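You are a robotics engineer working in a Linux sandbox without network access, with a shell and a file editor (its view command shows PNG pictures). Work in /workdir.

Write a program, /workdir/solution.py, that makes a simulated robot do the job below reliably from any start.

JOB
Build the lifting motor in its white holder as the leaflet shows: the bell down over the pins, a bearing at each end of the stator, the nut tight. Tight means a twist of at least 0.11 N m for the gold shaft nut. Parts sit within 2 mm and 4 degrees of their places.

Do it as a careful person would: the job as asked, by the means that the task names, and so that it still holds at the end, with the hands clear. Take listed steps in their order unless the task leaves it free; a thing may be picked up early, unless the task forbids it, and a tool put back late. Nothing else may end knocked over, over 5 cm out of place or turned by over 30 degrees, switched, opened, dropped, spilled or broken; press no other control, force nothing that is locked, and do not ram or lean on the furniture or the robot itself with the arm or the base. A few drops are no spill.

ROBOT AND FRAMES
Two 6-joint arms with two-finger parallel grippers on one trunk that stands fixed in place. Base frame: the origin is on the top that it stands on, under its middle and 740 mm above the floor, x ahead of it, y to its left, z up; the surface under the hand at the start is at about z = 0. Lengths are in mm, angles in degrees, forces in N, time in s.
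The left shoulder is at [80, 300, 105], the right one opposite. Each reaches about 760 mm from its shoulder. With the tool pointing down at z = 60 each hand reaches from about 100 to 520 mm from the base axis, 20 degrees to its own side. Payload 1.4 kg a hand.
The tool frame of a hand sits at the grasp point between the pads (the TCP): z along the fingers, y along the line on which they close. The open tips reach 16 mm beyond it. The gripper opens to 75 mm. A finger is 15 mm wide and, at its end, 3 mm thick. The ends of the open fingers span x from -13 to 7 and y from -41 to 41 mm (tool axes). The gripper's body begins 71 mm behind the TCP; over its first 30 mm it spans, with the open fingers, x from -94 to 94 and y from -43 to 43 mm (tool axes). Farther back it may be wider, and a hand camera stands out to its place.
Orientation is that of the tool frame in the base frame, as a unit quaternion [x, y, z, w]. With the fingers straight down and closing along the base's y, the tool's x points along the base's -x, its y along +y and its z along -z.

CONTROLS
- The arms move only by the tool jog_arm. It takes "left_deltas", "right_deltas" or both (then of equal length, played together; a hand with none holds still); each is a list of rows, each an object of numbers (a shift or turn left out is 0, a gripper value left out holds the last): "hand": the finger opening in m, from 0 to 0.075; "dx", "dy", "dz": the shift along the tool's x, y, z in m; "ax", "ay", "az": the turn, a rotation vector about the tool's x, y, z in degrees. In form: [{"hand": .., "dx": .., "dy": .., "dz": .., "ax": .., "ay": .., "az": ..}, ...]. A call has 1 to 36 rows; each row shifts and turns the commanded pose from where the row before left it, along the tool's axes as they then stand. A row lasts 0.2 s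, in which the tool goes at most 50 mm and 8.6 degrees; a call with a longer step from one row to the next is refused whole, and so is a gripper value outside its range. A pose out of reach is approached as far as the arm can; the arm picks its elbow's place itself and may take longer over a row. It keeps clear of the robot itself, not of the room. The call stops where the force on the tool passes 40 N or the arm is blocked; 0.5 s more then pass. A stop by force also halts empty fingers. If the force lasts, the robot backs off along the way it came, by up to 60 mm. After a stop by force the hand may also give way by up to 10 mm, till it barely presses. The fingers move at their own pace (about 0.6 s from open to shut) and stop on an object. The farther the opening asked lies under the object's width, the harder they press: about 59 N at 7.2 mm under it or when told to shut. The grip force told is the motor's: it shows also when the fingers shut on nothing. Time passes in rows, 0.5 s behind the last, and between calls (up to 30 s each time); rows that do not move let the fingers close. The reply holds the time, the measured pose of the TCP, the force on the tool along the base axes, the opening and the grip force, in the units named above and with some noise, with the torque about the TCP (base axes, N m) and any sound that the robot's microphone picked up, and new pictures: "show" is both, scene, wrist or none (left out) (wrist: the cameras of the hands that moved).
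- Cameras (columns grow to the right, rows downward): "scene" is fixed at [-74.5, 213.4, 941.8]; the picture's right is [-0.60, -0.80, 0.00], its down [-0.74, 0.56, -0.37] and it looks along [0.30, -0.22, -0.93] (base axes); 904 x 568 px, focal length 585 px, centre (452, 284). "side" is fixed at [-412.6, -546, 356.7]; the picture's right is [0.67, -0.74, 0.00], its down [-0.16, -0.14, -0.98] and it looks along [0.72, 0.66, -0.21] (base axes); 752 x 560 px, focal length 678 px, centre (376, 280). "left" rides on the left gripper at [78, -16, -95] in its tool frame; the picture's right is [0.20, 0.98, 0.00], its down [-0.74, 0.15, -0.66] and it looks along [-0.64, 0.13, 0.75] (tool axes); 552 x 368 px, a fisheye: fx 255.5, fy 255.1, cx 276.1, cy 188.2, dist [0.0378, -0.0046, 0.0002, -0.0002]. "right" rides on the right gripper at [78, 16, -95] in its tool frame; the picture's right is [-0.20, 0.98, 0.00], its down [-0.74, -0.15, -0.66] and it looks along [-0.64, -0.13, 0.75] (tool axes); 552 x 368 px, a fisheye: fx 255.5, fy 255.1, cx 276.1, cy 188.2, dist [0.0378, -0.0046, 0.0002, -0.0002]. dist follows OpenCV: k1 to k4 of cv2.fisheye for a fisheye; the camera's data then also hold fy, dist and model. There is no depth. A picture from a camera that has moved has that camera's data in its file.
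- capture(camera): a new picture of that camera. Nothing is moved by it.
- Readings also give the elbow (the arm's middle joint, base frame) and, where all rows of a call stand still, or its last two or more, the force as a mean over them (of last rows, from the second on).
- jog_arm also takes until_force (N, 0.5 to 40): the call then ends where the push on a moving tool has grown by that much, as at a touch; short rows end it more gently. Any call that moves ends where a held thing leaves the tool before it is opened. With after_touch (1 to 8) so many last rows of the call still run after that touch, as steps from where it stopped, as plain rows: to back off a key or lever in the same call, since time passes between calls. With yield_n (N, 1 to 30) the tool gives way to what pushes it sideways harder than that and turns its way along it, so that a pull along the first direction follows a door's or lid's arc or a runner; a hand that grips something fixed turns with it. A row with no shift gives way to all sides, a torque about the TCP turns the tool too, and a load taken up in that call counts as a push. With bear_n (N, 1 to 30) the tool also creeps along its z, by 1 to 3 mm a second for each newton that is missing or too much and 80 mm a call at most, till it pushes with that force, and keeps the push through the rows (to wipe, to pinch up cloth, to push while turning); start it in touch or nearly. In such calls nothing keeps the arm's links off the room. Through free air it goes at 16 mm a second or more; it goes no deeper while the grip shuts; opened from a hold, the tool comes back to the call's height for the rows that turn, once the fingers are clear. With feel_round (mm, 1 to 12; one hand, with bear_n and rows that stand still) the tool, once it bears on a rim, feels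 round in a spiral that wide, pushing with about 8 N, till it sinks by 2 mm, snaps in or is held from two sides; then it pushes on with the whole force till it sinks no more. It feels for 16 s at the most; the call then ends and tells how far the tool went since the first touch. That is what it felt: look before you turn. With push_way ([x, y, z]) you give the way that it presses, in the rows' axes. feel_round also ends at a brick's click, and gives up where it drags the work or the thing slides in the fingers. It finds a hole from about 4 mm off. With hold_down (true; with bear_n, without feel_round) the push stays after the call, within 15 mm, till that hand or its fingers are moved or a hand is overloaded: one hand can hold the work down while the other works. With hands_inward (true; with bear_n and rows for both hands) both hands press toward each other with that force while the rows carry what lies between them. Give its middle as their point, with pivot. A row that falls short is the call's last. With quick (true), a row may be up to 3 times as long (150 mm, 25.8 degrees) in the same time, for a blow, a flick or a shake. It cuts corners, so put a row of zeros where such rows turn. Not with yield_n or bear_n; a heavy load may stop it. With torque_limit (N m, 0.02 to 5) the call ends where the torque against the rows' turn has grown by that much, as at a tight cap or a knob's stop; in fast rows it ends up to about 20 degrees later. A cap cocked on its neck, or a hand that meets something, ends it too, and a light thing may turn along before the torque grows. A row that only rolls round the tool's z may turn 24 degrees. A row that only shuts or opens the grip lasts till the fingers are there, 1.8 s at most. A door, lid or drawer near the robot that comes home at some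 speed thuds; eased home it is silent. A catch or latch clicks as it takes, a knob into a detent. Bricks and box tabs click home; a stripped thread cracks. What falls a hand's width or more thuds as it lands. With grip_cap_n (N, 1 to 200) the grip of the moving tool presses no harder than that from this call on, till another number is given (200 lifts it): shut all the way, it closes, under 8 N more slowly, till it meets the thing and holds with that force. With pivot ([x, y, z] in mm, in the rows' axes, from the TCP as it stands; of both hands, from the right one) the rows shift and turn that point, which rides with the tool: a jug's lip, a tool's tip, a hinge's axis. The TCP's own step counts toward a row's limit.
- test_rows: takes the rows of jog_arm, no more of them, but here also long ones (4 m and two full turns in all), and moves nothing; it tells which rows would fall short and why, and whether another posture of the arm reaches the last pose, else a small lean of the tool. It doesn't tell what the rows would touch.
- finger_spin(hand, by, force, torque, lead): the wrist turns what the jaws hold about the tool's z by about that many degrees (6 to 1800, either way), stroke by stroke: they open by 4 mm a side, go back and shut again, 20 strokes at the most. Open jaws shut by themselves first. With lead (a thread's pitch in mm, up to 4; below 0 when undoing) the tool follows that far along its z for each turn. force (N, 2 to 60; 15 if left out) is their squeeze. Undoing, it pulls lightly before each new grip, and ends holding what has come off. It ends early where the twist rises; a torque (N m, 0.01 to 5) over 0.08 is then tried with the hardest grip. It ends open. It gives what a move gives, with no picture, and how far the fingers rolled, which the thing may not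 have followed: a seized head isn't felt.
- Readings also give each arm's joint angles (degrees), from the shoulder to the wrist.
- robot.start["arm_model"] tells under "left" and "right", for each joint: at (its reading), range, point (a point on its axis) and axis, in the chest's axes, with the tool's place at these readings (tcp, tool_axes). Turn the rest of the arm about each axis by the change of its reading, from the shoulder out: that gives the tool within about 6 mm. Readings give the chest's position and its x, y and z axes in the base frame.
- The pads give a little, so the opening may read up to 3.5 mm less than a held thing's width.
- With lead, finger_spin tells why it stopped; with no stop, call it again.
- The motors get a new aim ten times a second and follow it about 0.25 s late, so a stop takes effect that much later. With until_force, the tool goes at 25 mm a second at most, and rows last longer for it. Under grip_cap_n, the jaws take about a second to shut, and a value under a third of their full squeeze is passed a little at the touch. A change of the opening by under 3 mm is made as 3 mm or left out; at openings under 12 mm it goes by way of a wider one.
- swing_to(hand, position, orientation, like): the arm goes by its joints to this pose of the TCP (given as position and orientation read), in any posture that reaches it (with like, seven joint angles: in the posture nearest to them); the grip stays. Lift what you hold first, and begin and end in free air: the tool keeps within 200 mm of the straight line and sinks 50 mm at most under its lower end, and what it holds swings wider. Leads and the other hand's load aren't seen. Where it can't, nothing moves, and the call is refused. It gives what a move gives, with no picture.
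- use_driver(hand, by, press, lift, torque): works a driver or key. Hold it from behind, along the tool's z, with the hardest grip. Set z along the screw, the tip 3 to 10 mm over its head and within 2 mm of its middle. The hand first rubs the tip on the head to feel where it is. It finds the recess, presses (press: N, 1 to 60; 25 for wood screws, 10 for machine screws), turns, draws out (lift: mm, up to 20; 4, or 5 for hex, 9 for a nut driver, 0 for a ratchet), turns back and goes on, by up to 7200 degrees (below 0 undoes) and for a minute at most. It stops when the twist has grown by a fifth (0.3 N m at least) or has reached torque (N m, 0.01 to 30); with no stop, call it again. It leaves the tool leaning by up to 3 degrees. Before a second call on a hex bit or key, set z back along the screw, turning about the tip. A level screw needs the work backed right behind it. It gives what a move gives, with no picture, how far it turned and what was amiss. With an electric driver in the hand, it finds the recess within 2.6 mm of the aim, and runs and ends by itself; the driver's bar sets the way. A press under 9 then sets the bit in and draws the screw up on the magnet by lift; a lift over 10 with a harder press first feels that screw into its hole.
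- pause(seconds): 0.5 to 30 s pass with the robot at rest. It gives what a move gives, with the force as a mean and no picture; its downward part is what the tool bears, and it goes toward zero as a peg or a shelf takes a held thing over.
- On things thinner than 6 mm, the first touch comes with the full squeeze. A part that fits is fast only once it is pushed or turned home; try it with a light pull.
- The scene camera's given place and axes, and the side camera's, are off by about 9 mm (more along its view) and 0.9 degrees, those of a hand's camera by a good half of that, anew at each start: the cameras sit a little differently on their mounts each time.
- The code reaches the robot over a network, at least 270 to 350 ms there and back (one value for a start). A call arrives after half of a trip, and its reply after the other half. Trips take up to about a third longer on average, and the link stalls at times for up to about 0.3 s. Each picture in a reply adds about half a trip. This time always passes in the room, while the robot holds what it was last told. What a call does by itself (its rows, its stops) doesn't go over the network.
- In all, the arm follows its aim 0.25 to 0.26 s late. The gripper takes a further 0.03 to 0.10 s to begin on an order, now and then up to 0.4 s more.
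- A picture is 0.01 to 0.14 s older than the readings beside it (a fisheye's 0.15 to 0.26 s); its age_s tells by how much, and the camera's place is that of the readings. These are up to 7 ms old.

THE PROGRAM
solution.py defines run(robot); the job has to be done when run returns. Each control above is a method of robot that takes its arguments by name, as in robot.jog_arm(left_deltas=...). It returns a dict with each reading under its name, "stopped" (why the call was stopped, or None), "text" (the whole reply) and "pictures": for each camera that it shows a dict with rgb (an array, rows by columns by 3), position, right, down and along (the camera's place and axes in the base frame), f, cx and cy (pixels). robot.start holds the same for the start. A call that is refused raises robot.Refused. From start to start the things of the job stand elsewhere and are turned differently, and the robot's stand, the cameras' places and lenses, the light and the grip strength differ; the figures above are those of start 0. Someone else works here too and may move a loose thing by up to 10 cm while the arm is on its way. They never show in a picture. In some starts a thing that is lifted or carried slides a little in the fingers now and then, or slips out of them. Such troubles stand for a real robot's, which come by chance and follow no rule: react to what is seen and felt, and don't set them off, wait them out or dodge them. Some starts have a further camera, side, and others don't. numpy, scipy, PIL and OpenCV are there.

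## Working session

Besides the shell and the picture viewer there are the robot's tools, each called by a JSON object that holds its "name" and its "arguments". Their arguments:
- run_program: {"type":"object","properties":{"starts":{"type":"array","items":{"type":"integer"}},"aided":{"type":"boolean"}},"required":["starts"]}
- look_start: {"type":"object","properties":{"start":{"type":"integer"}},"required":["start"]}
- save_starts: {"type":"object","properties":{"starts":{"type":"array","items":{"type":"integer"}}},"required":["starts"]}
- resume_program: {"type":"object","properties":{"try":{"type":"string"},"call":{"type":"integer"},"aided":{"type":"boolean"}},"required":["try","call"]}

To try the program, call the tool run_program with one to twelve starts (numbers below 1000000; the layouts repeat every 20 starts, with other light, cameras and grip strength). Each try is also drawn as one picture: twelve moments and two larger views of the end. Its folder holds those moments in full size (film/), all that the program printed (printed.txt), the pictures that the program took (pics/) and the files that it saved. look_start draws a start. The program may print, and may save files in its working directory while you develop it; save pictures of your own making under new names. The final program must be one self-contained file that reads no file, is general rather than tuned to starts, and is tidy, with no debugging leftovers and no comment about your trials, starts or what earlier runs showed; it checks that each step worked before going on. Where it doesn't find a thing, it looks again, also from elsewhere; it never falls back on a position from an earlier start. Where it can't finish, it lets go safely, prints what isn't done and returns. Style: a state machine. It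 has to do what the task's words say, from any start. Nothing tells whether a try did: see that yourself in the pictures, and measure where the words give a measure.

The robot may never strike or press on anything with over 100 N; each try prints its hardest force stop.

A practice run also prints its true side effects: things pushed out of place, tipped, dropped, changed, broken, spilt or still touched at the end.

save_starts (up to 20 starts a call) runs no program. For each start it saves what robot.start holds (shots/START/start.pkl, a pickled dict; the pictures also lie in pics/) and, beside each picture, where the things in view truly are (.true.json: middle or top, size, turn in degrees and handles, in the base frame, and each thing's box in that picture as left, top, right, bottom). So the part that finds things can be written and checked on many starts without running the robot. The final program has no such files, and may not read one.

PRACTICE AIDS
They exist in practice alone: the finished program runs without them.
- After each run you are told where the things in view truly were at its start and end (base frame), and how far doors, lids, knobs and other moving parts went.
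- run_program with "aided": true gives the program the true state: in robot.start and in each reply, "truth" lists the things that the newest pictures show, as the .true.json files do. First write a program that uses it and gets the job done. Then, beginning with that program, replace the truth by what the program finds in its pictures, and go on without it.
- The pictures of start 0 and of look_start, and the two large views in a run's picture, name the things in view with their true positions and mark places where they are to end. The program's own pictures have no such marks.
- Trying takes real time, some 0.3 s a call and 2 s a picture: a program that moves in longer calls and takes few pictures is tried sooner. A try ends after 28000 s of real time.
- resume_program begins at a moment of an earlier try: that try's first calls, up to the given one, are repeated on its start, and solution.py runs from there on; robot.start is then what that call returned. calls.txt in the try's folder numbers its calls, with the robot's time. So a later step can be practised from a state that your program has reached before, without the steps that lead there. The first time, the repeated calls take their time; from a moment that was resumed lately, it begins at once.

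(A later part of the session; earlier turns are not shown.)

View /workdir/pics/m0.png

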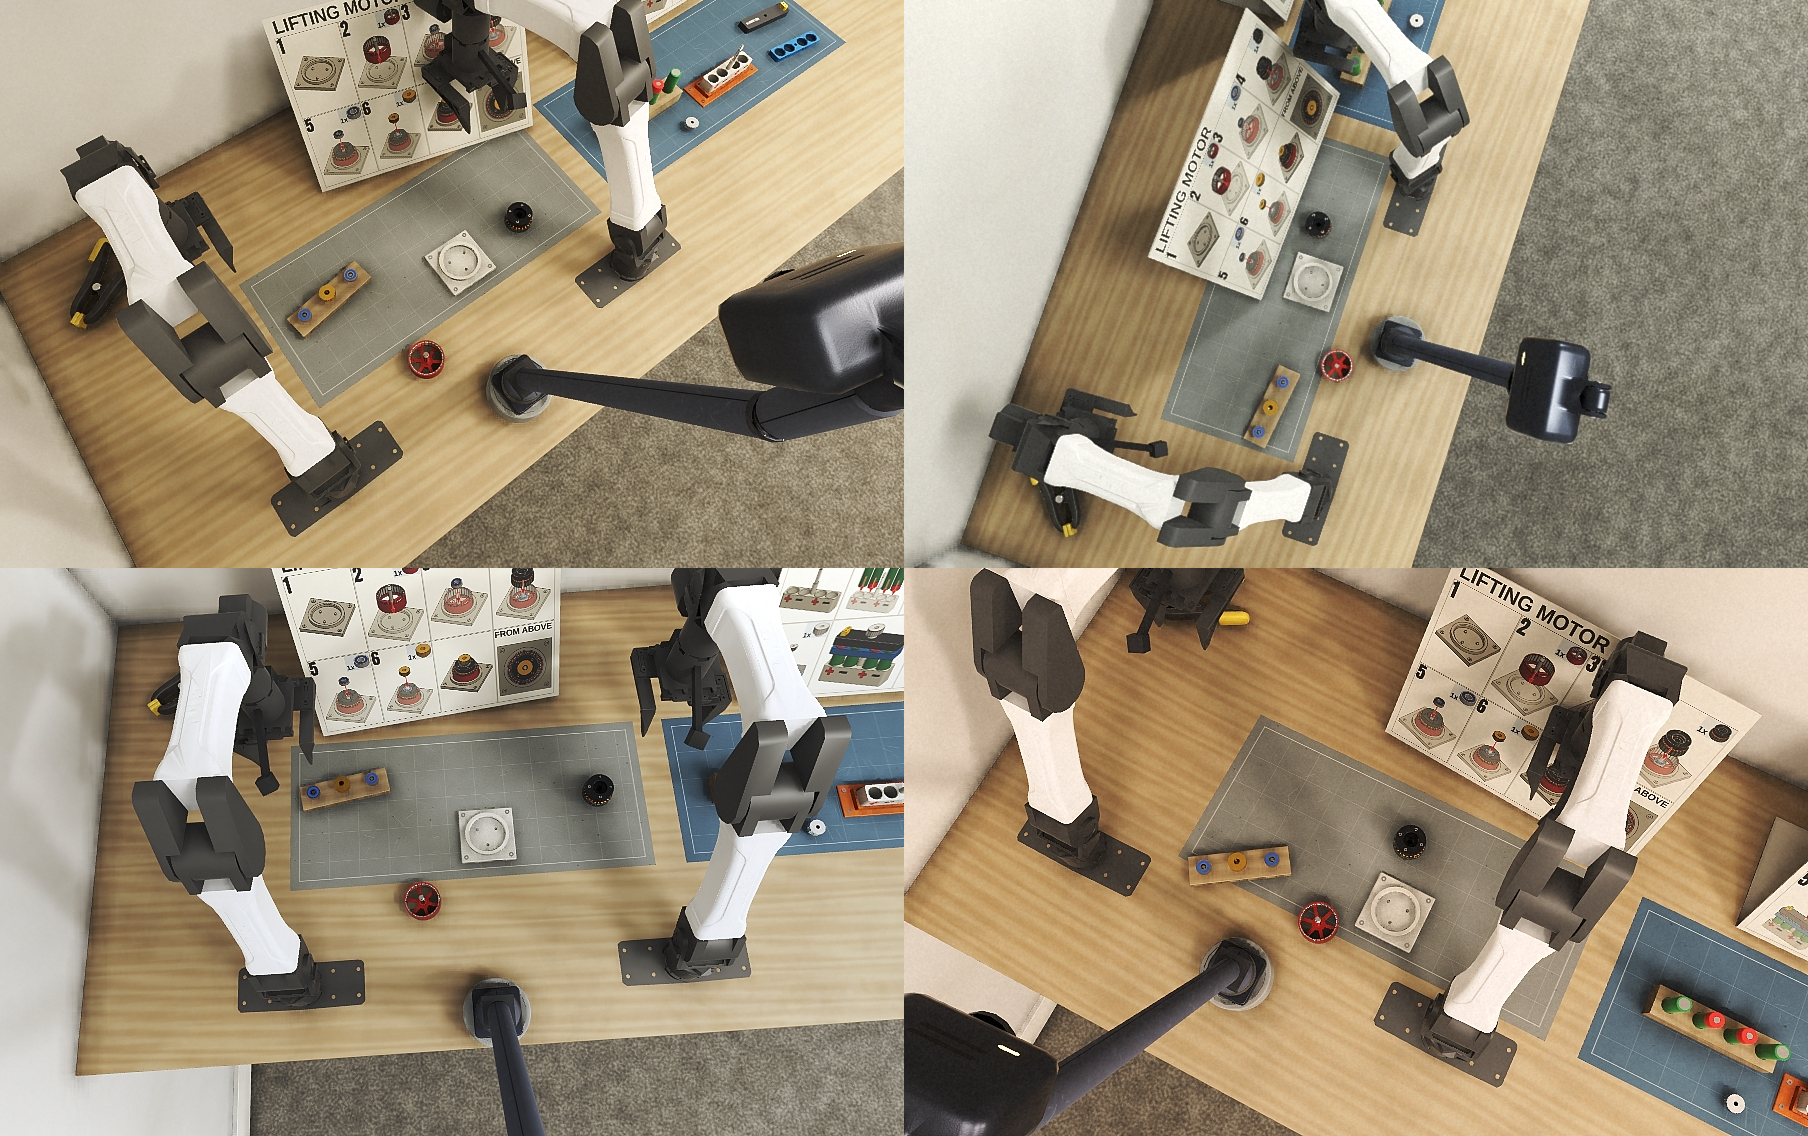

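View /workdir/pics/m1.png

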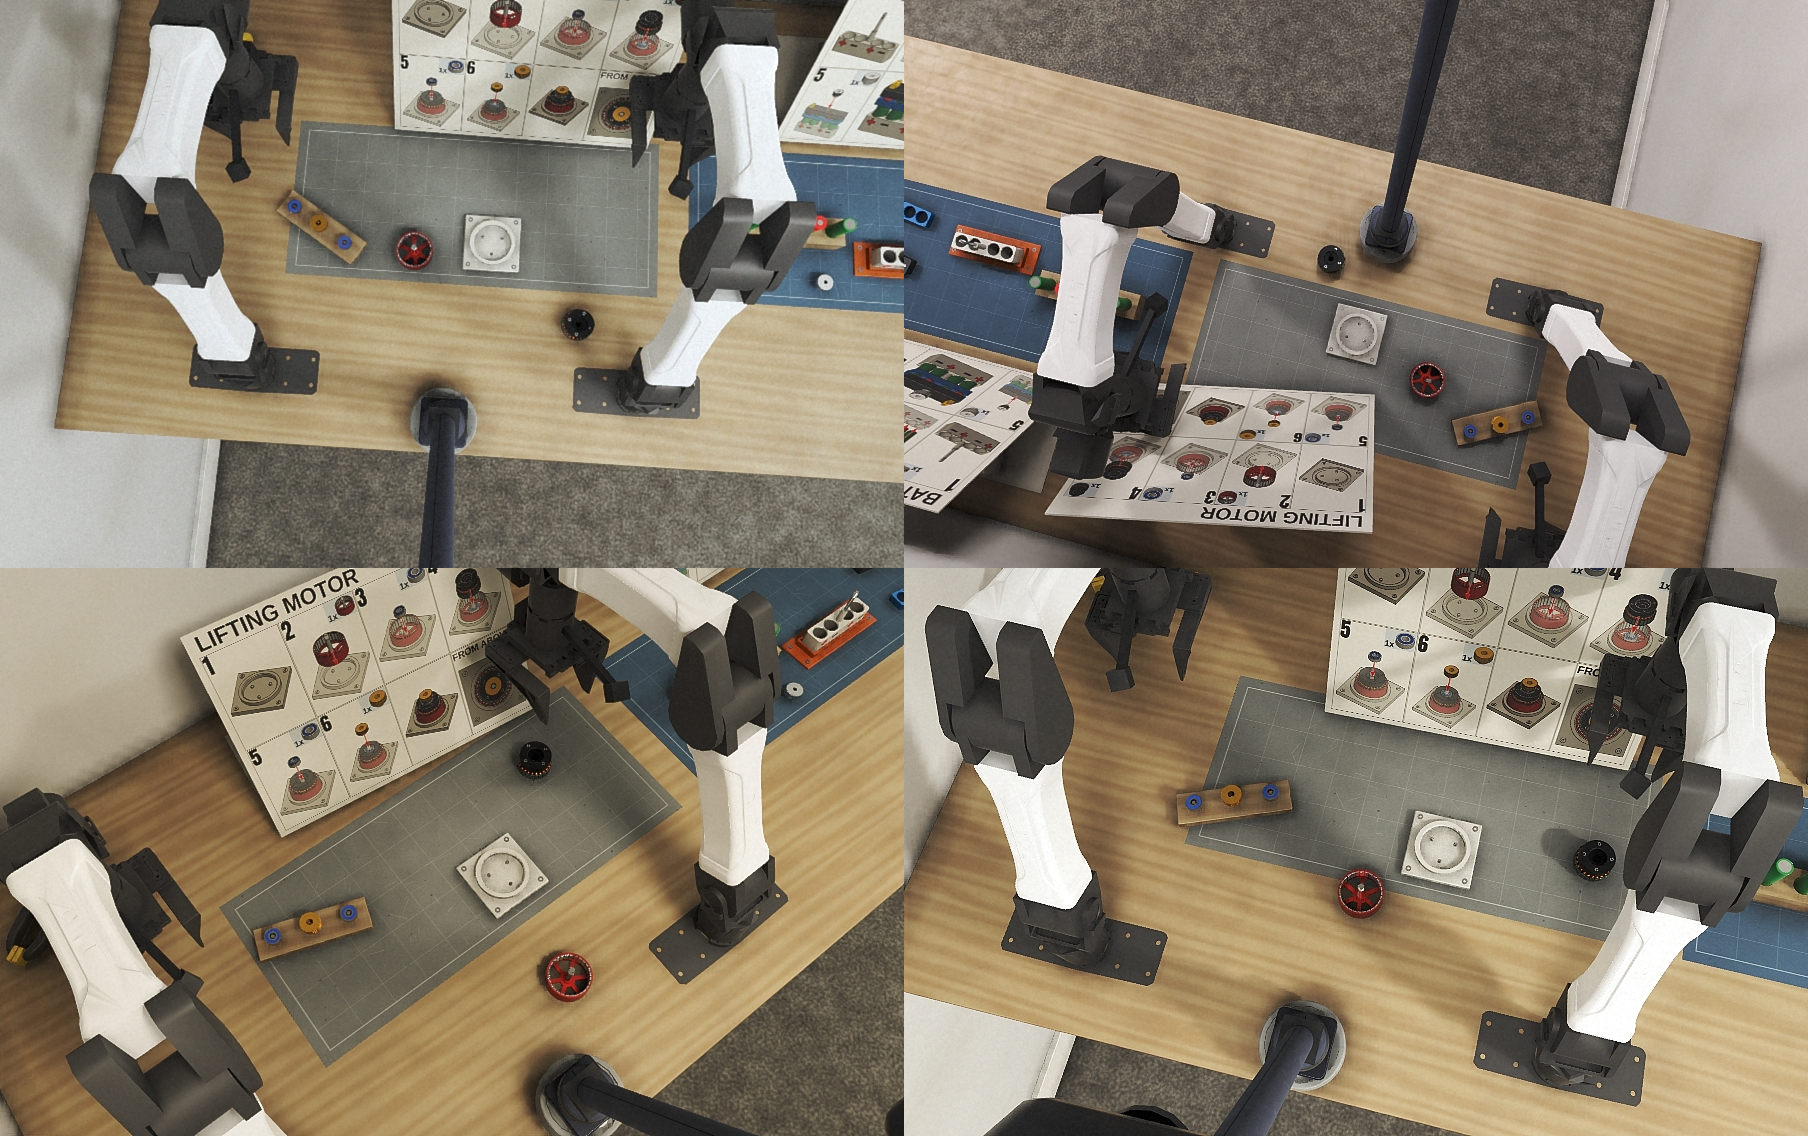

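```bash
cd /workdir; python3 -c "
import json,pickle
for s in range(20):
    t=json.load(open(f'shots/{s}/pics/000_scene.true.json'))
    d=pickle.load(open(f'shots/{s}/start.pkl','rb'))
    print('---',s,list(d['pictures']),d['left_position'],d['right_position'],d['pictures']['scene']['position'], d['chest position'])
    for x in t['things']:
        if any(k in x['name'] for k in ['bell','bearing','stator','gold','leaflet','holder']): print('   ',x['name'],x['centre'],x['size'],x['yaw'],x['tilt'],end=';')
    print()
    print('      others:',[(x['name'],x['centre'][:2]) for x in t['things'] if not any(k in x['name'] for k in ['bell','bearing','stator','gold','leaflet','holder','cell'])])
"
```

```text
--- 0 ['scene', 'right', 'left', 'side'] [395.1, 296.7, 116.2] [387.6, -220.4, 121.5] [-74.5 213.4 941.8] [0.2, 0.1, 105.0]
    red motor bell [126.0, 89.0, 24.0] [58.0, 58.0, 48.0] 170.0 0;    ball bearing [300.0, 207.0, 24.0] [22.0, 22.0, 7.0] -81.0 0;    wound stator [239.0, -194.0, 16.0] [50.0, 50.0, 31.0] 83.0 0;    ball bearing [317.0, 108.0, 24.0] [22.0, 22.0, 7.0] -81.0 0;    gold shaft nut [308.0, 158.0, 28.0] [27.0, 27.0, 16.0] 99.0 0;    leaflet [531.0, -169.0, 133.0] [420.0, 193.0, 265.0] -105.0 0;    bearing peg board [308.0, 158.0, 13.0] [150.0, 44.0, 26.0] -81.0 0;
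      others: [('spring clamp', [531.0, 439.0]), ('silver thumb nut', [204.0, -595.0])]
--- 1 ['scene', 'right', 'left', 'side'] [397.0, 296.4, 119.4] [234.9, -458.1, 126.7] [  74.4   15.9 1439.2] [0.0, 0.1, 105.2]
    red motor bell [93.0, 73.0, 24.0] [58.0, 58.0, 48.0] -113.0 0;    ball bearing [190.0, 231.0, 24.0] [22.0, 22.0, 7.0] -98.0 0;    wound stator [208.0, -164.0, 16.0] [50.0, 50.0, 31.0] 92.0 0;    ball bearing [177.0, 132.0, 24.0] [22.0, 22.0, 7.0] -98.0 0;    gold shaft nut [184.0, 182.0, 28.0] [27.0, 27.0, 16.0] 82.0 0;    bearing peg board [184.0, 182.0, 13.0] [150.0, 44.0, 26.0] -98.0 0;    leaflet [354.0, -211.0, 133.0] [420.0, 193.0, 265.0] -92.0 0;    leaflet [488.0, -730.0, 133.0] [420.0, 193.0, 265.0] -90.0 0;
      others: [('silver thumb nut', [154.0, -595.0]), ('spring clamp', [481.0, 439.0]), ('white pack shell', [199.0, -730.0])]
--- 2 ['scene', 'right', 'left', 'side'] [396.1, 296.6, 116.6] [397.7, -296.8, 121.5] [ -5.   40.6 942.5] [-0.2, -0.1, 105.0]
    red motor bell [179.0, 102.0, 24.0] [58.0, 58.0, 48.0] -45.0 0;    ball bearing [373.0, 274.0, 24.0] [22.0, 22.0, 7.0] -80.0 0;    wound stator [344.0, -200.0, 16.0] [50.0, 50.0, 31.0] 129.0 0;    ball bearing [390.0, 175.0, 24.0] [22.0, 22.0, 7.0] -80.0 0;    gold shaft nut [382.0, 224.0, 28.0] [27.0, 27.0, 16.0] 100.0 0;    bearing peg board [382.0, 224.0, 13.0] [150.0, 44.0, 26.0] -80.0 0;    leaflet [605.0, 62.0, 133.0] [420.0, 193.0, 265.0] -84.0 0;    leaflet [588.0, -680.0, 133.0] [420.0, 193.0, 265.0] -90.0 0;
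      others: [('spring clamp', [581.0, 489.0]), ('silver thumb nut', [254.0, -545.0]), ('white pack shell', [299.0, -680.0])]
--- 3 ['scene', 'right', 'left', 'side'] [395.7, 296.7, 117.6] [398.1, -297.8, 126.7] [-9.000e-01 -1.643e+02  1.044e+03] [-0.0, -0.0, 105.0]
    red motor bell [118.0, -67.0, 24.0] [58.0, 58.0, 48.0] 41.0 0;    ball bearing [114.0, 119.0, 24.0] [22.0, 22.0, 7.0] -57.0 0;    wound stator [287.0, -134.0, 16.0] [50.0, 50.0, 31.0] -45.0 0;    ball bearing [169.0, 35.0, 24.0] [22.0, 22.0, 7.0] -57.0 0;    gold shaft nut [141.0, 77.0, 28.0] [27.0, 27.0, 16.0] 123.0 0;    leaflet [513.0, -238.0, 133.0] [420.0, 193.0, 265.0] -95.0 0;    bearing peg board [141.0, 77.0, 13.0] [150.0, 44.0, 26.0] -57.0 0;
      others: [('spring clamp', [481.0, 339.0])]
--- 4 ['scene', 'right', 'left', 'side'] [394.9, 296.8, 117.8] [397.7, -296.6, 122.2] [  41.9    1.7 1000.7] [0.1, -0.0, 105.1]
    red motor bell [262.0, 63.0, 24.0] [58.0, 58.0, 48.0] 8.0 0;    ball bearing [319.0, 258.0, 24.0] [22.0, 22.0, 7.0] -122.0 0;    wound stator [160.0, -202.0, 16.0] [50.0, 50.0, 31.0] -153.0 0;    ball bearing [265.0, 174.0, 24.0] [22.0, 22.0, 7.0] -122.0 0;    gold shaft nut [292.0, 216.0, 28.0] [27.0, 27.0, 16.0] 58.0 0;    bearing peg board [292.0, 216.0, 13.0] [150.0, 44.0, 26.0] -122.0 0;    leaflet [561.0, -100.0, 133.0] [420.0, 193.0, 265.0] -91.0 0;
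      others: [('spring clamp', [581.0, 439.0]), ('silver thumb nut', [254.0, -595.0])]
--- 5 ['scene', 'right', 'left', 'side'] [395.2, 296.5, 120.6] [303.9, -297.5, 126.1] [ 207.5   13.9 1030.7] [-0.1, 0.2, 105.0]
    red motor bell [230.0, 127.0, 24.0] [58.0, 58.0, 48.0] 174.0 0;    ball bearing [248.0, 305.0, 24.0] [22.0, 22.0, 7.0] -62.0 0;    wound stator [68.0, -86.0, 16.0] [50.0, 50.0, 31.0] -150.0 0;    ball bearing [295.0, 216.0, 24.0] [22.0, 22.0, 7.0] -62.0 0;    gold shaft nut [272.0, 261.0, 28.0] [27.0, 27.0, 16.0] 118.0 0;    bearing peg board [272.0, 261.0, 13.0] [150.0, 44.0, 26.0] -62.0 0;    leaflet [414.0, -141.0, 133.0] [420.0, 193.0, 265.0] -79.0 0;    leaflet [488.0, -680.0, 133.0] [420.0, 193.0, 265.0] -90.0 0;
      others: [('spring clamp', [481.0, 489.0]), ('silver thumb nut', [154.0, -545.0]), ('white pack shell', [199.0, -680.0])]
--- 6 ['scene', 'right', 'left', 'side'] [396.7, 296.4, 117.1] [396.6, -296.7, 121.9] [  1.8 188.  984.4] [-0.1, -0.0, 104.9]
    red motor bell [121.0, -88.0, 24.0] [58.0, 58.0, 48.0] -59.0 0;    ball bearing [386.0, 183.0, 24.0] [22.0, 22.0, 7.0] -109.0 0;    wound stator [392.0, -254.0, 16.0] [50.0, 50.0, 31.0] -138.0 0;    ball bearing [355.0, 88.0, 24.0] [22.0, 22.0, 7.0] -109.0 0;    gold shaft nut [371.0, 135.0, 28.0] [27.0, 27.0, 16.0] 71.0 0;    bearing peg board [371.0, 135.0, 13.0] [150.0, 44.0, 26.0] -109.0 0;    leaflet [583.0, -120.0, 133.0] [420.0, 193.0, 265.0] -96.0 0;
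      others: [('spring clamp', [581.0, 389.0]), ('silver thumb nut', [254.0, -645.0])]
--- 7 ['scene', 'right', 'left', 'side'] [396.6, 296.6, 116.9] [396.7, -296.5, 121.8] [-64.3 -77.9 955.6] [0.1, -0.0, 105.1]
    red motor bell [198.0, -22.0, 24.0] [58.0, 58.0, 48.0] -55.0 0;    ball bearing [263.0, 216.0, 24.0] [22.0, 22.0, 7.0] -68.0 0;    wound stator [311.0, -303.0, 16.0] [50.0, 50.0, 31.0] 137.0 0;    ball bearing [301.0, 124.0, 24.0] [22.0, 22.0, 7.0] -68.0 0;    gold shaft nut [282.0, 170.0, 28.0] [27.0, 27.0, 16.0] 112.0 0;    bearing peg board [282.0, 170.0, 13.0] [150.0, 44.0, 26.0] -68.0 0;    leaflet [545.0, -119.0, 133.0] [420.0, 193.0, 265.0] -89.0 0;
      others: [('spring clamp', [581.0, 389.0]), ('silver thumb nut', [254.0, -645.0])]
--- 8 ['scene', 'right', 'left', 'side'] [395.3, 296.5, 117.1] [396.8, -296.4, 122.2] [ 20.1 -21.1 963.9] [0.0, -0.0, 104.9]
    red motor bell [242.0, 40.0, 24.0] [58.0, 58.0, 48.0] 52.0 0;    ball bearing [337.0, 200.0, 24.0] [22.0, 22.0, 7.0] -88.0 0;    wound stator [219.0, -209.0, 16.0] [50.0, 50.0, 31.0] -13.0 0;    ball bearing [340.0, 100.0, 24.0] [22.0, 22.0, 7.0] -88.0 0;    gold shaft nut [339.0, 150.0, 28.0] [27.0, 27.0, 16.0] 92.0 0;    bearing peg board [339.0, 150.0, 13.0] [150.0, 44.0, 26.0] -88.0 0;    leaflet [550.0, -113.0, 133.0] [420.0, 193.0, 265.0] -93.0 0;
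      others: [('spring clamp', [581.0, 389.0]), ('silver thumb nut', [254.0, -645.0])]
--- 9 ['scene', 'right', 'left', 'side'] [396.4, 296.6, 128.2] [399.1, -297.2, 127.5] [  47.2  -31.  1057.1] [-0.1, -0.1, 104.9]
    red motor bell [197.0, -14.0, 24.0] [58.0, 58.0, 48.0] 141.0 0;    ball bearing [326.0, 132.0, 24.0] [22.0, 22.0, 7.0] -106.0 0;    wound stator [223.0, -278.0, 16.0] [50.0, 50.0, 31.0] 103.0 0;    ball bearing [298.0, 36.0, 24.0] [22.0, 22.0, 7.0] -106.0 0;    gold shaft nut [312.0, 84.0, 28.0] [27.0, 27.0, 16.0] 74.0 0;    leaflet [608.0, -286.0, 133.0] [420.0, 193.0, 265.0] -98.0 0;    bearing peg board [312.0, 84.0, 13.0] [150.0, 44.0, 26.0] -106.0 0;
      others: [('spring clamp', [581.0, 339.0]), ('silver thumb nut', [254.0, -695.0])]
--- 10 ['scene', 'right', 'left', 'side'] [395.4, 296.4, 118.0] [393.5, -296.8, 123.9] [-100.6  -19.1  608.5] [-0.0, -0.1, 104.9]
    red motor bell [104.0, 30.0, 24.0] [58.0, 58.0, 48.0] -113.0 0;    ball bearing [391.0, 213.0, 24.0] [22.0, 22.0, 7.0] -102.0 0;    wound stator [379.0, -267.0, 16.0] [50.0, 50.0, 31.0] 155.0 0;    ball bearing [370.0, 115.0, 24.0] [22.0, 22.0, 7.0] -102.0 0;    gold shaft nut [381.0, 164.0, 28.0] [27.0, 27.0, 16.0] 78.0 0;    bearing peg board [381.0, 164.0, 13.0] [150.0, 44.0, 26.0] -102.0 0;    leaflet [555.0, -154.0, 133.0] [420.0, 193.0, 265.0] -93.0 0;    leaflet [588.0, -680.0, 133.0] [420.0, 193.0, 265.0] -90.0 0;
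      others: [('spring clamp', [581.0, 489.0]), ('silver thumb nut', [254.0, -545.0]), ('white pack shell', [299.0, -680.0])]
--- 11 ['scene', 'right', 'left', 'side'] [395.2, 296.4, 117.1] [396.3, -296.6, 122.2] [ 523.2    3.5 1023.7] [0.1, 0.1, 104.9]
    red motor bell [328.0, 6.0, 24.0] [58.0, 58.0, 48.0] -36.0 0;    ball bearing [255.0, 190.0, 24.0] [22.0, 22.0, 7.0] -89.0 0;    wound stator [248.0, -261.0, 16.0] [50.0, 50.0, 31.0] -159.0 0;    ball bearing [257.0, 90.0, 24.0] [22.0, 22.0, 7.0] -89.0 0;    gold shaft nut [256.0, 140.0, 28.0] [27.0, 27.0, 16.0] 91.0 0;    leaflet [567.0, -209.0, 133.0] [420.0, 193.0, 265.0] -73.0 0;    bearing peg board [256.0, 140.0, 13.0] [150.0, 44.0, 26.0] -89.0 0;
      others: [('spring clamp', [581.0, 389.0]), ('silver thumb nut', [254.0, -645.0])]
--- 12 ['scene', 'right', 'left', 'side'] [397.9, 296.8, 115.6] [395.6, -296.6, 122.6] [ 201.1   47.  1038.5] [-0.1, 0.1, 104.9]
    red motor bell [159.0, 87.0, 24.0] [58.0, 58.0, 48.0] -51.0 0;    ball bearing [393.0, 178.0, 24.0] [22.0, 22.0, 7.0] -58.0 0;    wound stator [239.0, -201.0, 16.0] [50.0, 50.0, 31.0] 168.0 0;    ball bearing [446.0, 93.0, 24.0] [22.0, 22.0, 7.0] -58.0 0;    gold shaft nut [419.0, 136.0, 28.0] [27.0, 27.0, 16.0] 122.0 0;    leaflet [501.0, -203.0, 133.0] [420.0, 193.0, 265.0] -86.0 0;    bearing peg board [419.0, 136.0, 13.0] [150.0, 44.0, 26.0] -58.0 0;
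      others: [('spring clamp', [531.0, 439.0]), ('silver thumb nut', [204.0, -595.0])]
--- 13 ['scene', 'right', 'left', 'side'] [392.3, 296.9, 118.1] [396.7, -296.8, 122.4] [  69.3   19.5 1073.8] [0.0, -0.1, 104.9]
    red motor bell [241.0, -9.0, 24.0] [58.0, 58.0, 48.0] -116.0 0;    ball bearing [269.0, 198.0, 24.0] [22.0, 22.0, 7.0] -120.0 0;    wound stator [345.0, -227.0, 16.0] [50.0, 50.0, 31.0] -76.0 0;    ball bearing [219.0, 111.0, 24.0] [22.0, 22.0, 7.0] -120.0 0;    gold shaft nut [244.0, 154.0, 28.0] [27.0, 27.0, 16.0] 60.0 0;    leaflet [564.0, -272.0, 133.0] [420.0, 193.0, 265.0] -74.0 0;    bearing peg board [244.0, 154.0, 13.0] [150.0, 44.0, 26.0] -120.0 0;
      others: [('spring clamp', [581.0, 389.0]), ('silver thumb nut', [254.0, -645.0])]
--- 14 ['scene', 'right', 'left', 'side'] [397.7, 296.3, 121.3] [304.8, -297.0, 126.1] [-102.8   96.7  941.4] [-0.0, 0.1, 104.9]
    red motor bell [206.0, 138.0, 24.0] [58.0, 58.0, 48.0] -20.0 0;    ball bearing [429.0, 263.0, 24.0] [22.0, 22.0, 7.0] -122.0 0;    wound stator [199.0, -169.0, 16.0] [50.0, 50.0, 31.0] -14.0 0;    ball bearing [376.0, 178.0, 24.0] [22.0, 22.0, 7.0] -122.0 0;    gold shaft nut [403.0, 220.0, 28.0] [27.0, 27.0, 16.0] 58.0 0;    bearing peg board [403.0, 220.0, 13.0] [150.0, 44.0, 26.0] -122.0 0;    leaflet [466.0, -113.0, 133.0] [420.0, 193.0, 265.0] -82.0 0;    leaflet [538.0, -680.0, 133.0] [420.0, 193.0, 265.0] -90.0 0;
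      others: [('spring clamp', [531.0, 489.0]), ('silver thumb nut', [204.0, -545.0]), ('white pack shell', [249.0, -680.0])]
--- 15 ['scene', 'right', 'left', 'side'] [395.7, 297.0, 117.9] [394.5, -296.4, 123.6] [-120.5   21.6  960.8] [-0.1, 0.1, 105.0]
    red motor bell [94.0, 69.0, 24.0] [58.0, 58.0, 48.0] 40.0 0;    ball bearing [311.0, 198.0, 24.0] [22.0, 22.0, 7.0] -78.0 0;    wound stator [238.0, -139.0, 16.0] [50.0, 50.0, 31.0] -123.0 0;    ball bearing [332.0, 100.0, 24.0] [22.0, 22.0, 7.0] -78.0 0;    gold shaft nut [321.0, 149.0, 28.0] [27.0, 27.0, 16.0] 102.0 0;    bearing peg board [321.0, 149.0, 13.0] [150.0, 44.0, 26.0] -78.0 0;    leaflet [559.0, 3.0, 133.0] [420.0, 193.0, 265.0] -88.0 0;    leaflet [538.0, -630.0, 133.0] [420.0, 193.0, 265.0] -90.0 0;
      others: [('spring clamp', [531.0, 539.0]), ('silver thumb nut', [204.0, -495.0]), ('white pack shell', [249.0, -630.0])]
--- 16 ['scene', 'right', 'left', 'side'] [398.2, 296.3, 116.6] [396.0, -296.4, 122.7] [  13.1   99.5 1055.1] [0.1, -0.1, 105.1]
    red motor bell [116.0, -3.0, 24.0] [58.0, 58.0, 48.0] -12.0 0;    ball bearing [389.0, 192.0, 24.0] [22.0, 22.0, 7.0] -87.0 0;    wound stator [78.0, -85.0, 16.0] [50.0, 50.0, 31.0] -170.0 0;    ball bearing [395.0, 92.0, 24.0] [22.0, 22.0, 7.0] -87.0 0;    gold shaft nut [392.0, 142.0, 28.0] [27.0, 27.0, 16.0] 93.0 0;    bearing peg board [392.0, 142.0, 13.0] [150.0, 44.0, 26.0] -87.0 0;    leaflet [565.0, -128.0, 133.0] [420.0, 193.0, 265.0] -86.0 0;    leaflet [538.0, -680.0, 133.0] [420.0, 193.0, 265.0] -90.0 0;
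      others: [('spring clamp', [531.0, 489.0]), ('silver thumb nut', [204.0, -545.0]), ('white pack shell', [249.0, -680.0])]
--- 17 ['scene', 'right', 'left', 'side'] [397.0, 296.6, 117.1] [396.3, -296.4, 122.3] [  17.2 -153.7 1044.1] [0.0, 0.2, 105.2]
    red motor bell [125.0, 53.0, 24.0] [58.0, 58.0, 48.0] 148.0 0;    ball bearing [370.0, 83.0, 24.0] [22.0, 22.0, 7.0] -110.0 0;    wound stator [77.0, -141.0, 16.0] [50.0, 50.0, 31.0] 128.0 0;    ball bearing [336.0, -11.0, 24.0] [22.0, 22.0, 7.0] -110.0 0;    gold shaft nut [353.0, 36.0, 28.0] [27.0, 27.0, 16.0] 70.0 0;    leaflet [581.0, -129.0, 133.0] [420.0, 193.0, 265.0] -91.0 0;    bearing peg board [353.0, 36.0, 13.0] [150.0, 44.0, 26.0] -110.0 0;
      others: [('spring clamp', [531.0, 389.0]), ('silver thumb nut', [204.0, -645.0])]
--- 18 ['scene', 'right', 'left', 'side'] [396.8, 296.8, 117.2] [396.5, -297.2, 122.4] [ 134.6 -151.  1046.5] [0.0, -0.0, 104.9]
    red motor bell [258.0, 139.0, 24.0] [58.0, 58.0, 48.0] -83.0 0;    ball bearing [313.0, 318.0, 24.0] [22.0, 22.0, 7.0] -110.0 0;    wound stator [122.0, -105.0, 16.0] [50.0, 50.0, 31.0] -3.0 0;    ball bearing [279.0, 224.0, 24.0] [22.0, 22.0, 7.0] -110.0 0;    gold shaft nut [296.0, 271.0, 28.0] [27.0, 27.0, 16.0] 70.0 0;    bearing peg board [296.0, 271.0, 13.0] [150.0, 44.0, 26.0] -110.0 0;    leaflet [500.0, -145.0, 133.0] [420.0, 193.0, 265.0] -83.0 0;    leaflet [588.0, -680.0, 133.0] [420.0, 193.0, 265.0] -90.0 0;
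      others: [('spring clamp', [581.0, 489.0]), ('silver thumb nut', [254.0, -545.0]), ('white pack shell', [299.0, -680.0])]
--- 19 ['scene', 'right', 'left', 'side'] [397.2, 296.5, 117.0] [397.3, -297.0, 121.7] [  6.1  99.6 965.1] [0.1, -0.0, 105.0]
    red motor bell [222.0, 96.0, 24.0] [58.0, 58.0, 48.0] 135.0 0;    ball bearing [346.0, 260.0, 24.0] [22.0, 22.0, 7.0] -105.0 0;    wound stator [142.0, -184.0, 16.0] [50.0, 50.0, 31.0] -125.0 0;    ball bearing [320.0, 164.0, 24.0] [22.0, 22.0, 7.0] -105.0 0;    gold shaft nut [333.0, 212.0, 28.0] [27.0, 27.0, 16.0] 75.0 0;    bearing peg board [333.0, 212.0, 13.0] [150.0, 44.0, 26.0] -105.0 0;    leaflet [550.0, 22.0, 133.0] [420.0, 193.0, 265.0] -100.0 0;    leaflet [588.0, -680.0, 133.0] [420.0, 193.0, 265.0] -90.0 0;
      others: [('spring clamp', [581.0, 489.0]), ('silver thumb nut', [254.0, -545.0]), ('white pack shell', [299.0, -680.0])]
```

```bash
cd /workdir; python3 -c "
from PIL import Image
W=Image.new('RGB',(603*3,379*4))
for i in range(12):
    W.paste(Image.open(f'shots/{8+i}/pics/000_scene.png').resize((603,379),Image.LANCZOS),((i%3)*603,(i//3)*379))
W.save('pics/m2.png')
Image.open('shots/6/pics/000_scene.png').crop((170,0,560,280)).resize((1560,1120),Image.LANCZOS).save('pics/l.png')
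"
```

```text
(no output)
```

View /workdir/pics/m2.png

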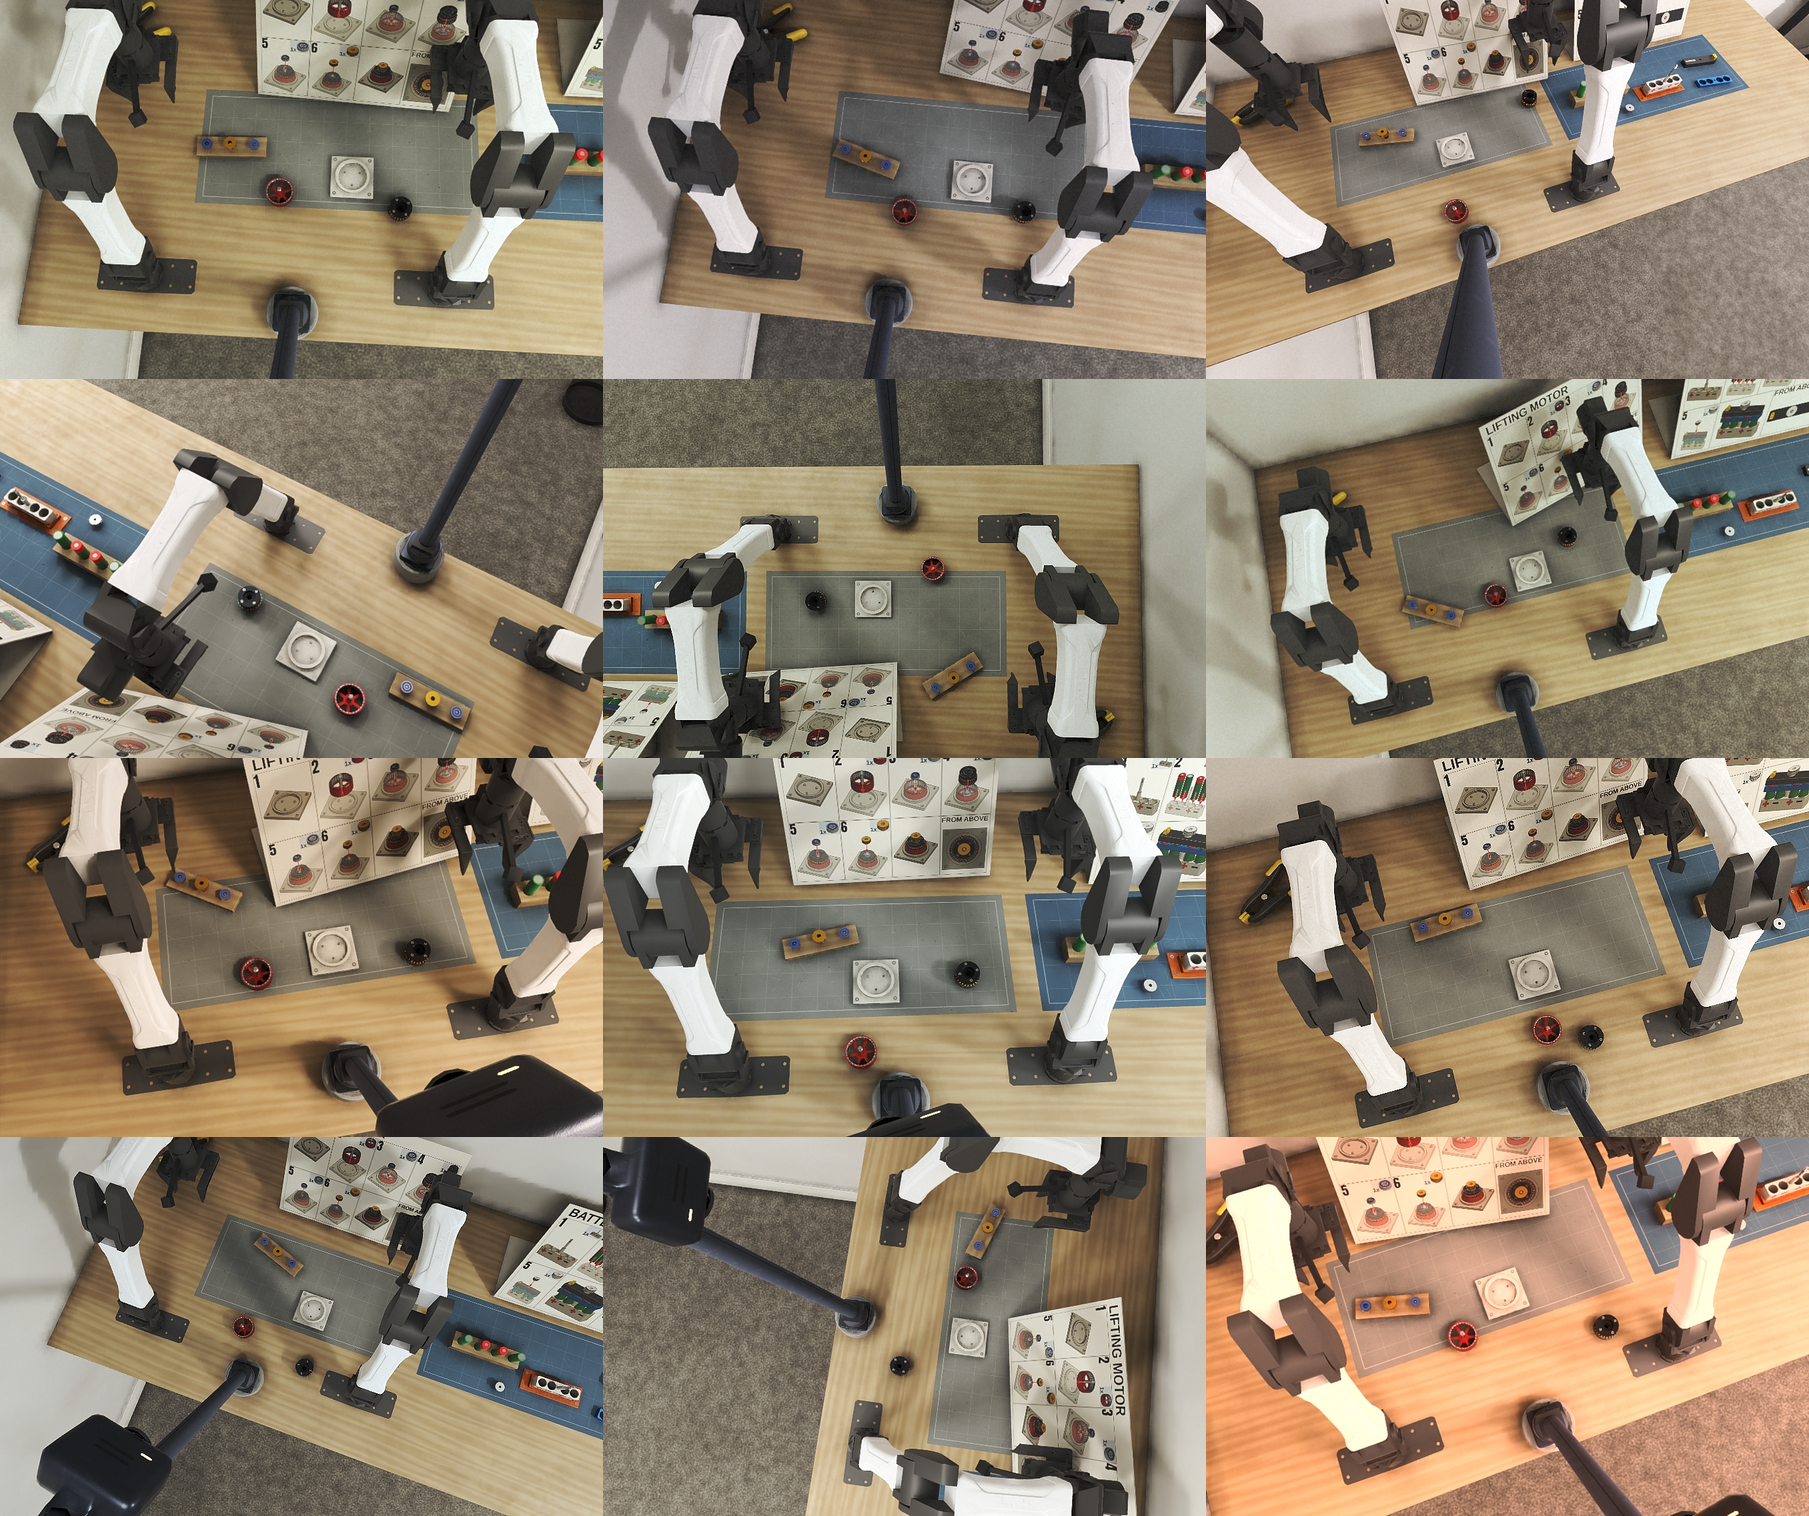

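View /workdir/pics/l.png

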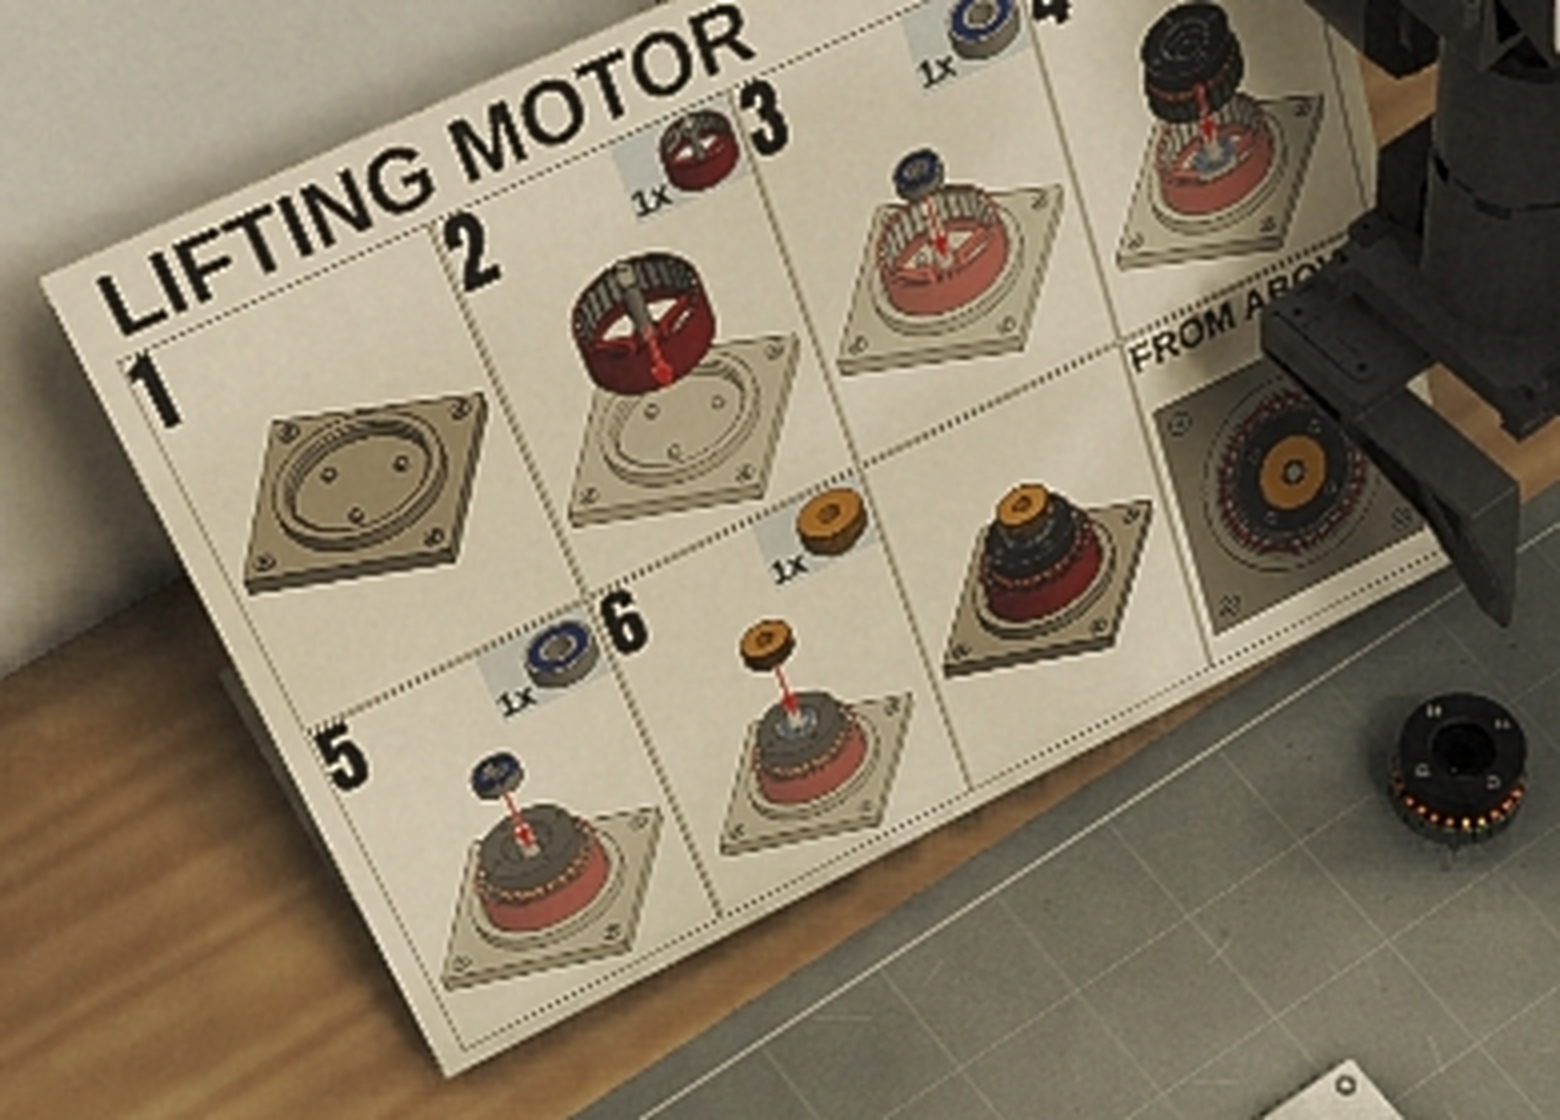

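```bash
cd /workdir; cat > reach0.py <<'E'
import json,pickle,numpy as np
px={0:(459,263),1:(410,280),2:(487,268),3:(491,343),4:(492,243),5:(453,333),6:(502,308),7:(538,281),8:(352*1.5,177*1.5),9:(369*1.5,181*1.5),10:(250*1.5,149*1.5),11:(305*1.5,271*1.5),12:(270*1.5,220*1.5),13:(325*1.5,193*1.5),14:(331*1.5,192*1.5),15:(274*1.5,222*1.5),16:(327*1.5,217*1.5),17:(314*1.5,172*1.5),18:(365*1.5,200*1.5),19:(297*1.5,158*1.5)}
H={}
for s in range(20):
    d=pickle.load(open(f'shots/{s}/start.pkl','rb'));c=d['pictures']['scene']
    t=json.load(open(f'shots/{s}/pics/000_scene.true.json'))
    u,v=px[s];r=c['along']+c['right']*(u-c['cx'])/c['f']+c['down']*(v-c['cy'])/c['f']
    h=c['position']+r*(8-c['position'][2])/r[2];H[s]=h[:2].tolist()
    L=np.array([60,300]);R=np.array([60,-300])
    f=lambda p:'%3d/%3d'%(np.linalg.norm(np.array(p[:2])-L),np.linalg.norm(np.array(p[:2])-R))
    print(s,h[:2].round(),'holder',f(h),*[x['name'].split()[-1]+' '+f(x['centre']) for x in t['things'] if x['name'] in('red motor bell','ball bearing','wound stator','gold shaft nut')], 'f',c['f'])
json.dump(H,open('holders.json','w'))
E
python3 reach0.py
```

```text
0 [249. -44.] holder 392/318 bell 221/394 bearing 257/560 stator 525/208 bearing 320/482 nut 285/520 f 585.3
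1 [187. -74.] holder 395/259 bell 229/374 bearing 147/546 stator 487/200 bearing 204/447 nut 171/497 f 764.3
2 [279. -39.] holder 403/340 bell 231/419 bearing 314/653 stator 575/301 bearing 352/578 nut 330/615 f 596.9
3 [ 168. -144.] holder 456/189 bell 371/240 bearing 188/422 stator 489/281 bearing 286/352 nut 237/385 f 709.9
4 [271. -48.] holder 406/329 bell 311/415 bearing 262/615 stator 511/140 bearing 240/516 nut 246/565 f 635.9
5 [185.  10.] holder 315/334 bell 242/459 bearing 188/633 stator 386/214 bearing 249/566 nut 215/599 f 582.4
6 [ 278. -104.] holder 459/293 bell 392/220 bearing 346/582 stator 645/335 bearing 363/487 nut 352/534 f 780.3
7 [ 276. -111.] holder 463/287 bell 350/310 bearing 219/554 stator 653/251 bearing 298/487 nut 257/519 f 772.5
8 [ 271. -114.] holder 464/280 bell 317/385 bearing 294/571 stator 533/183 bearing 344/488 nut 316/529 f 717.6
9 [ 294. -162.] holder 517/272 bell 342/317 bearing 314/507 stator 600/164 bearing 355/411 nut 331/459 f 708.6
10 [299.   5.] holder 379/387 bell 273/332 bearing 342/610 stator 650/320 bearing 361/518 nut 348/564 f 368.4
11 [ 297. -111.] holder 474/303 bell 397/406 bearing 223/527 stator 591/192 bearing 287/436 nut 253/481 f 780.3
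12 [244. -55.] holder 399/306 bell 234/399 bearing 354/582 stator 532/204 bearing 438/550 nut 394/564 f 624.3
13 [ 286. -101.] holder 459/301 bell 358/342 bearing 232/540 stator 599/294 bearing 246/440 nut 234/489 f 648.4
14 [247. -15.] holder 366/340 bell 218/461 bearing 370/673 stator 489/191 bearing 338/573 nut 352/622 f 774.9
15 [235.  61.] holder 296/401 bell 233/370 bearing 270/557 stator 473/240 bearing 337/483 nut 301/519 f 780.3
16 [237. -15.] holder 361/335 bell 308/302 bearing 346/591 stator 385/215 bearing 394/515 nut 367/552 f 758.9
17 [ 240. -109.] holder 446/262 bell 255/358 bearing 378/492 stator 441/159 bearing 415/399 nut 394/445 f 573.9
18 [274.  11.] holder 359/377 bell 255/481 bearing 253/667 stator 409/204 bearing 231/567 nut 237/617 f 624.7
19 [303.  -2.] holder 387/384 bell 260/427 bearing 288/628 stator 490/142 bearing 293/531 nut 286/580 f 721.3
```

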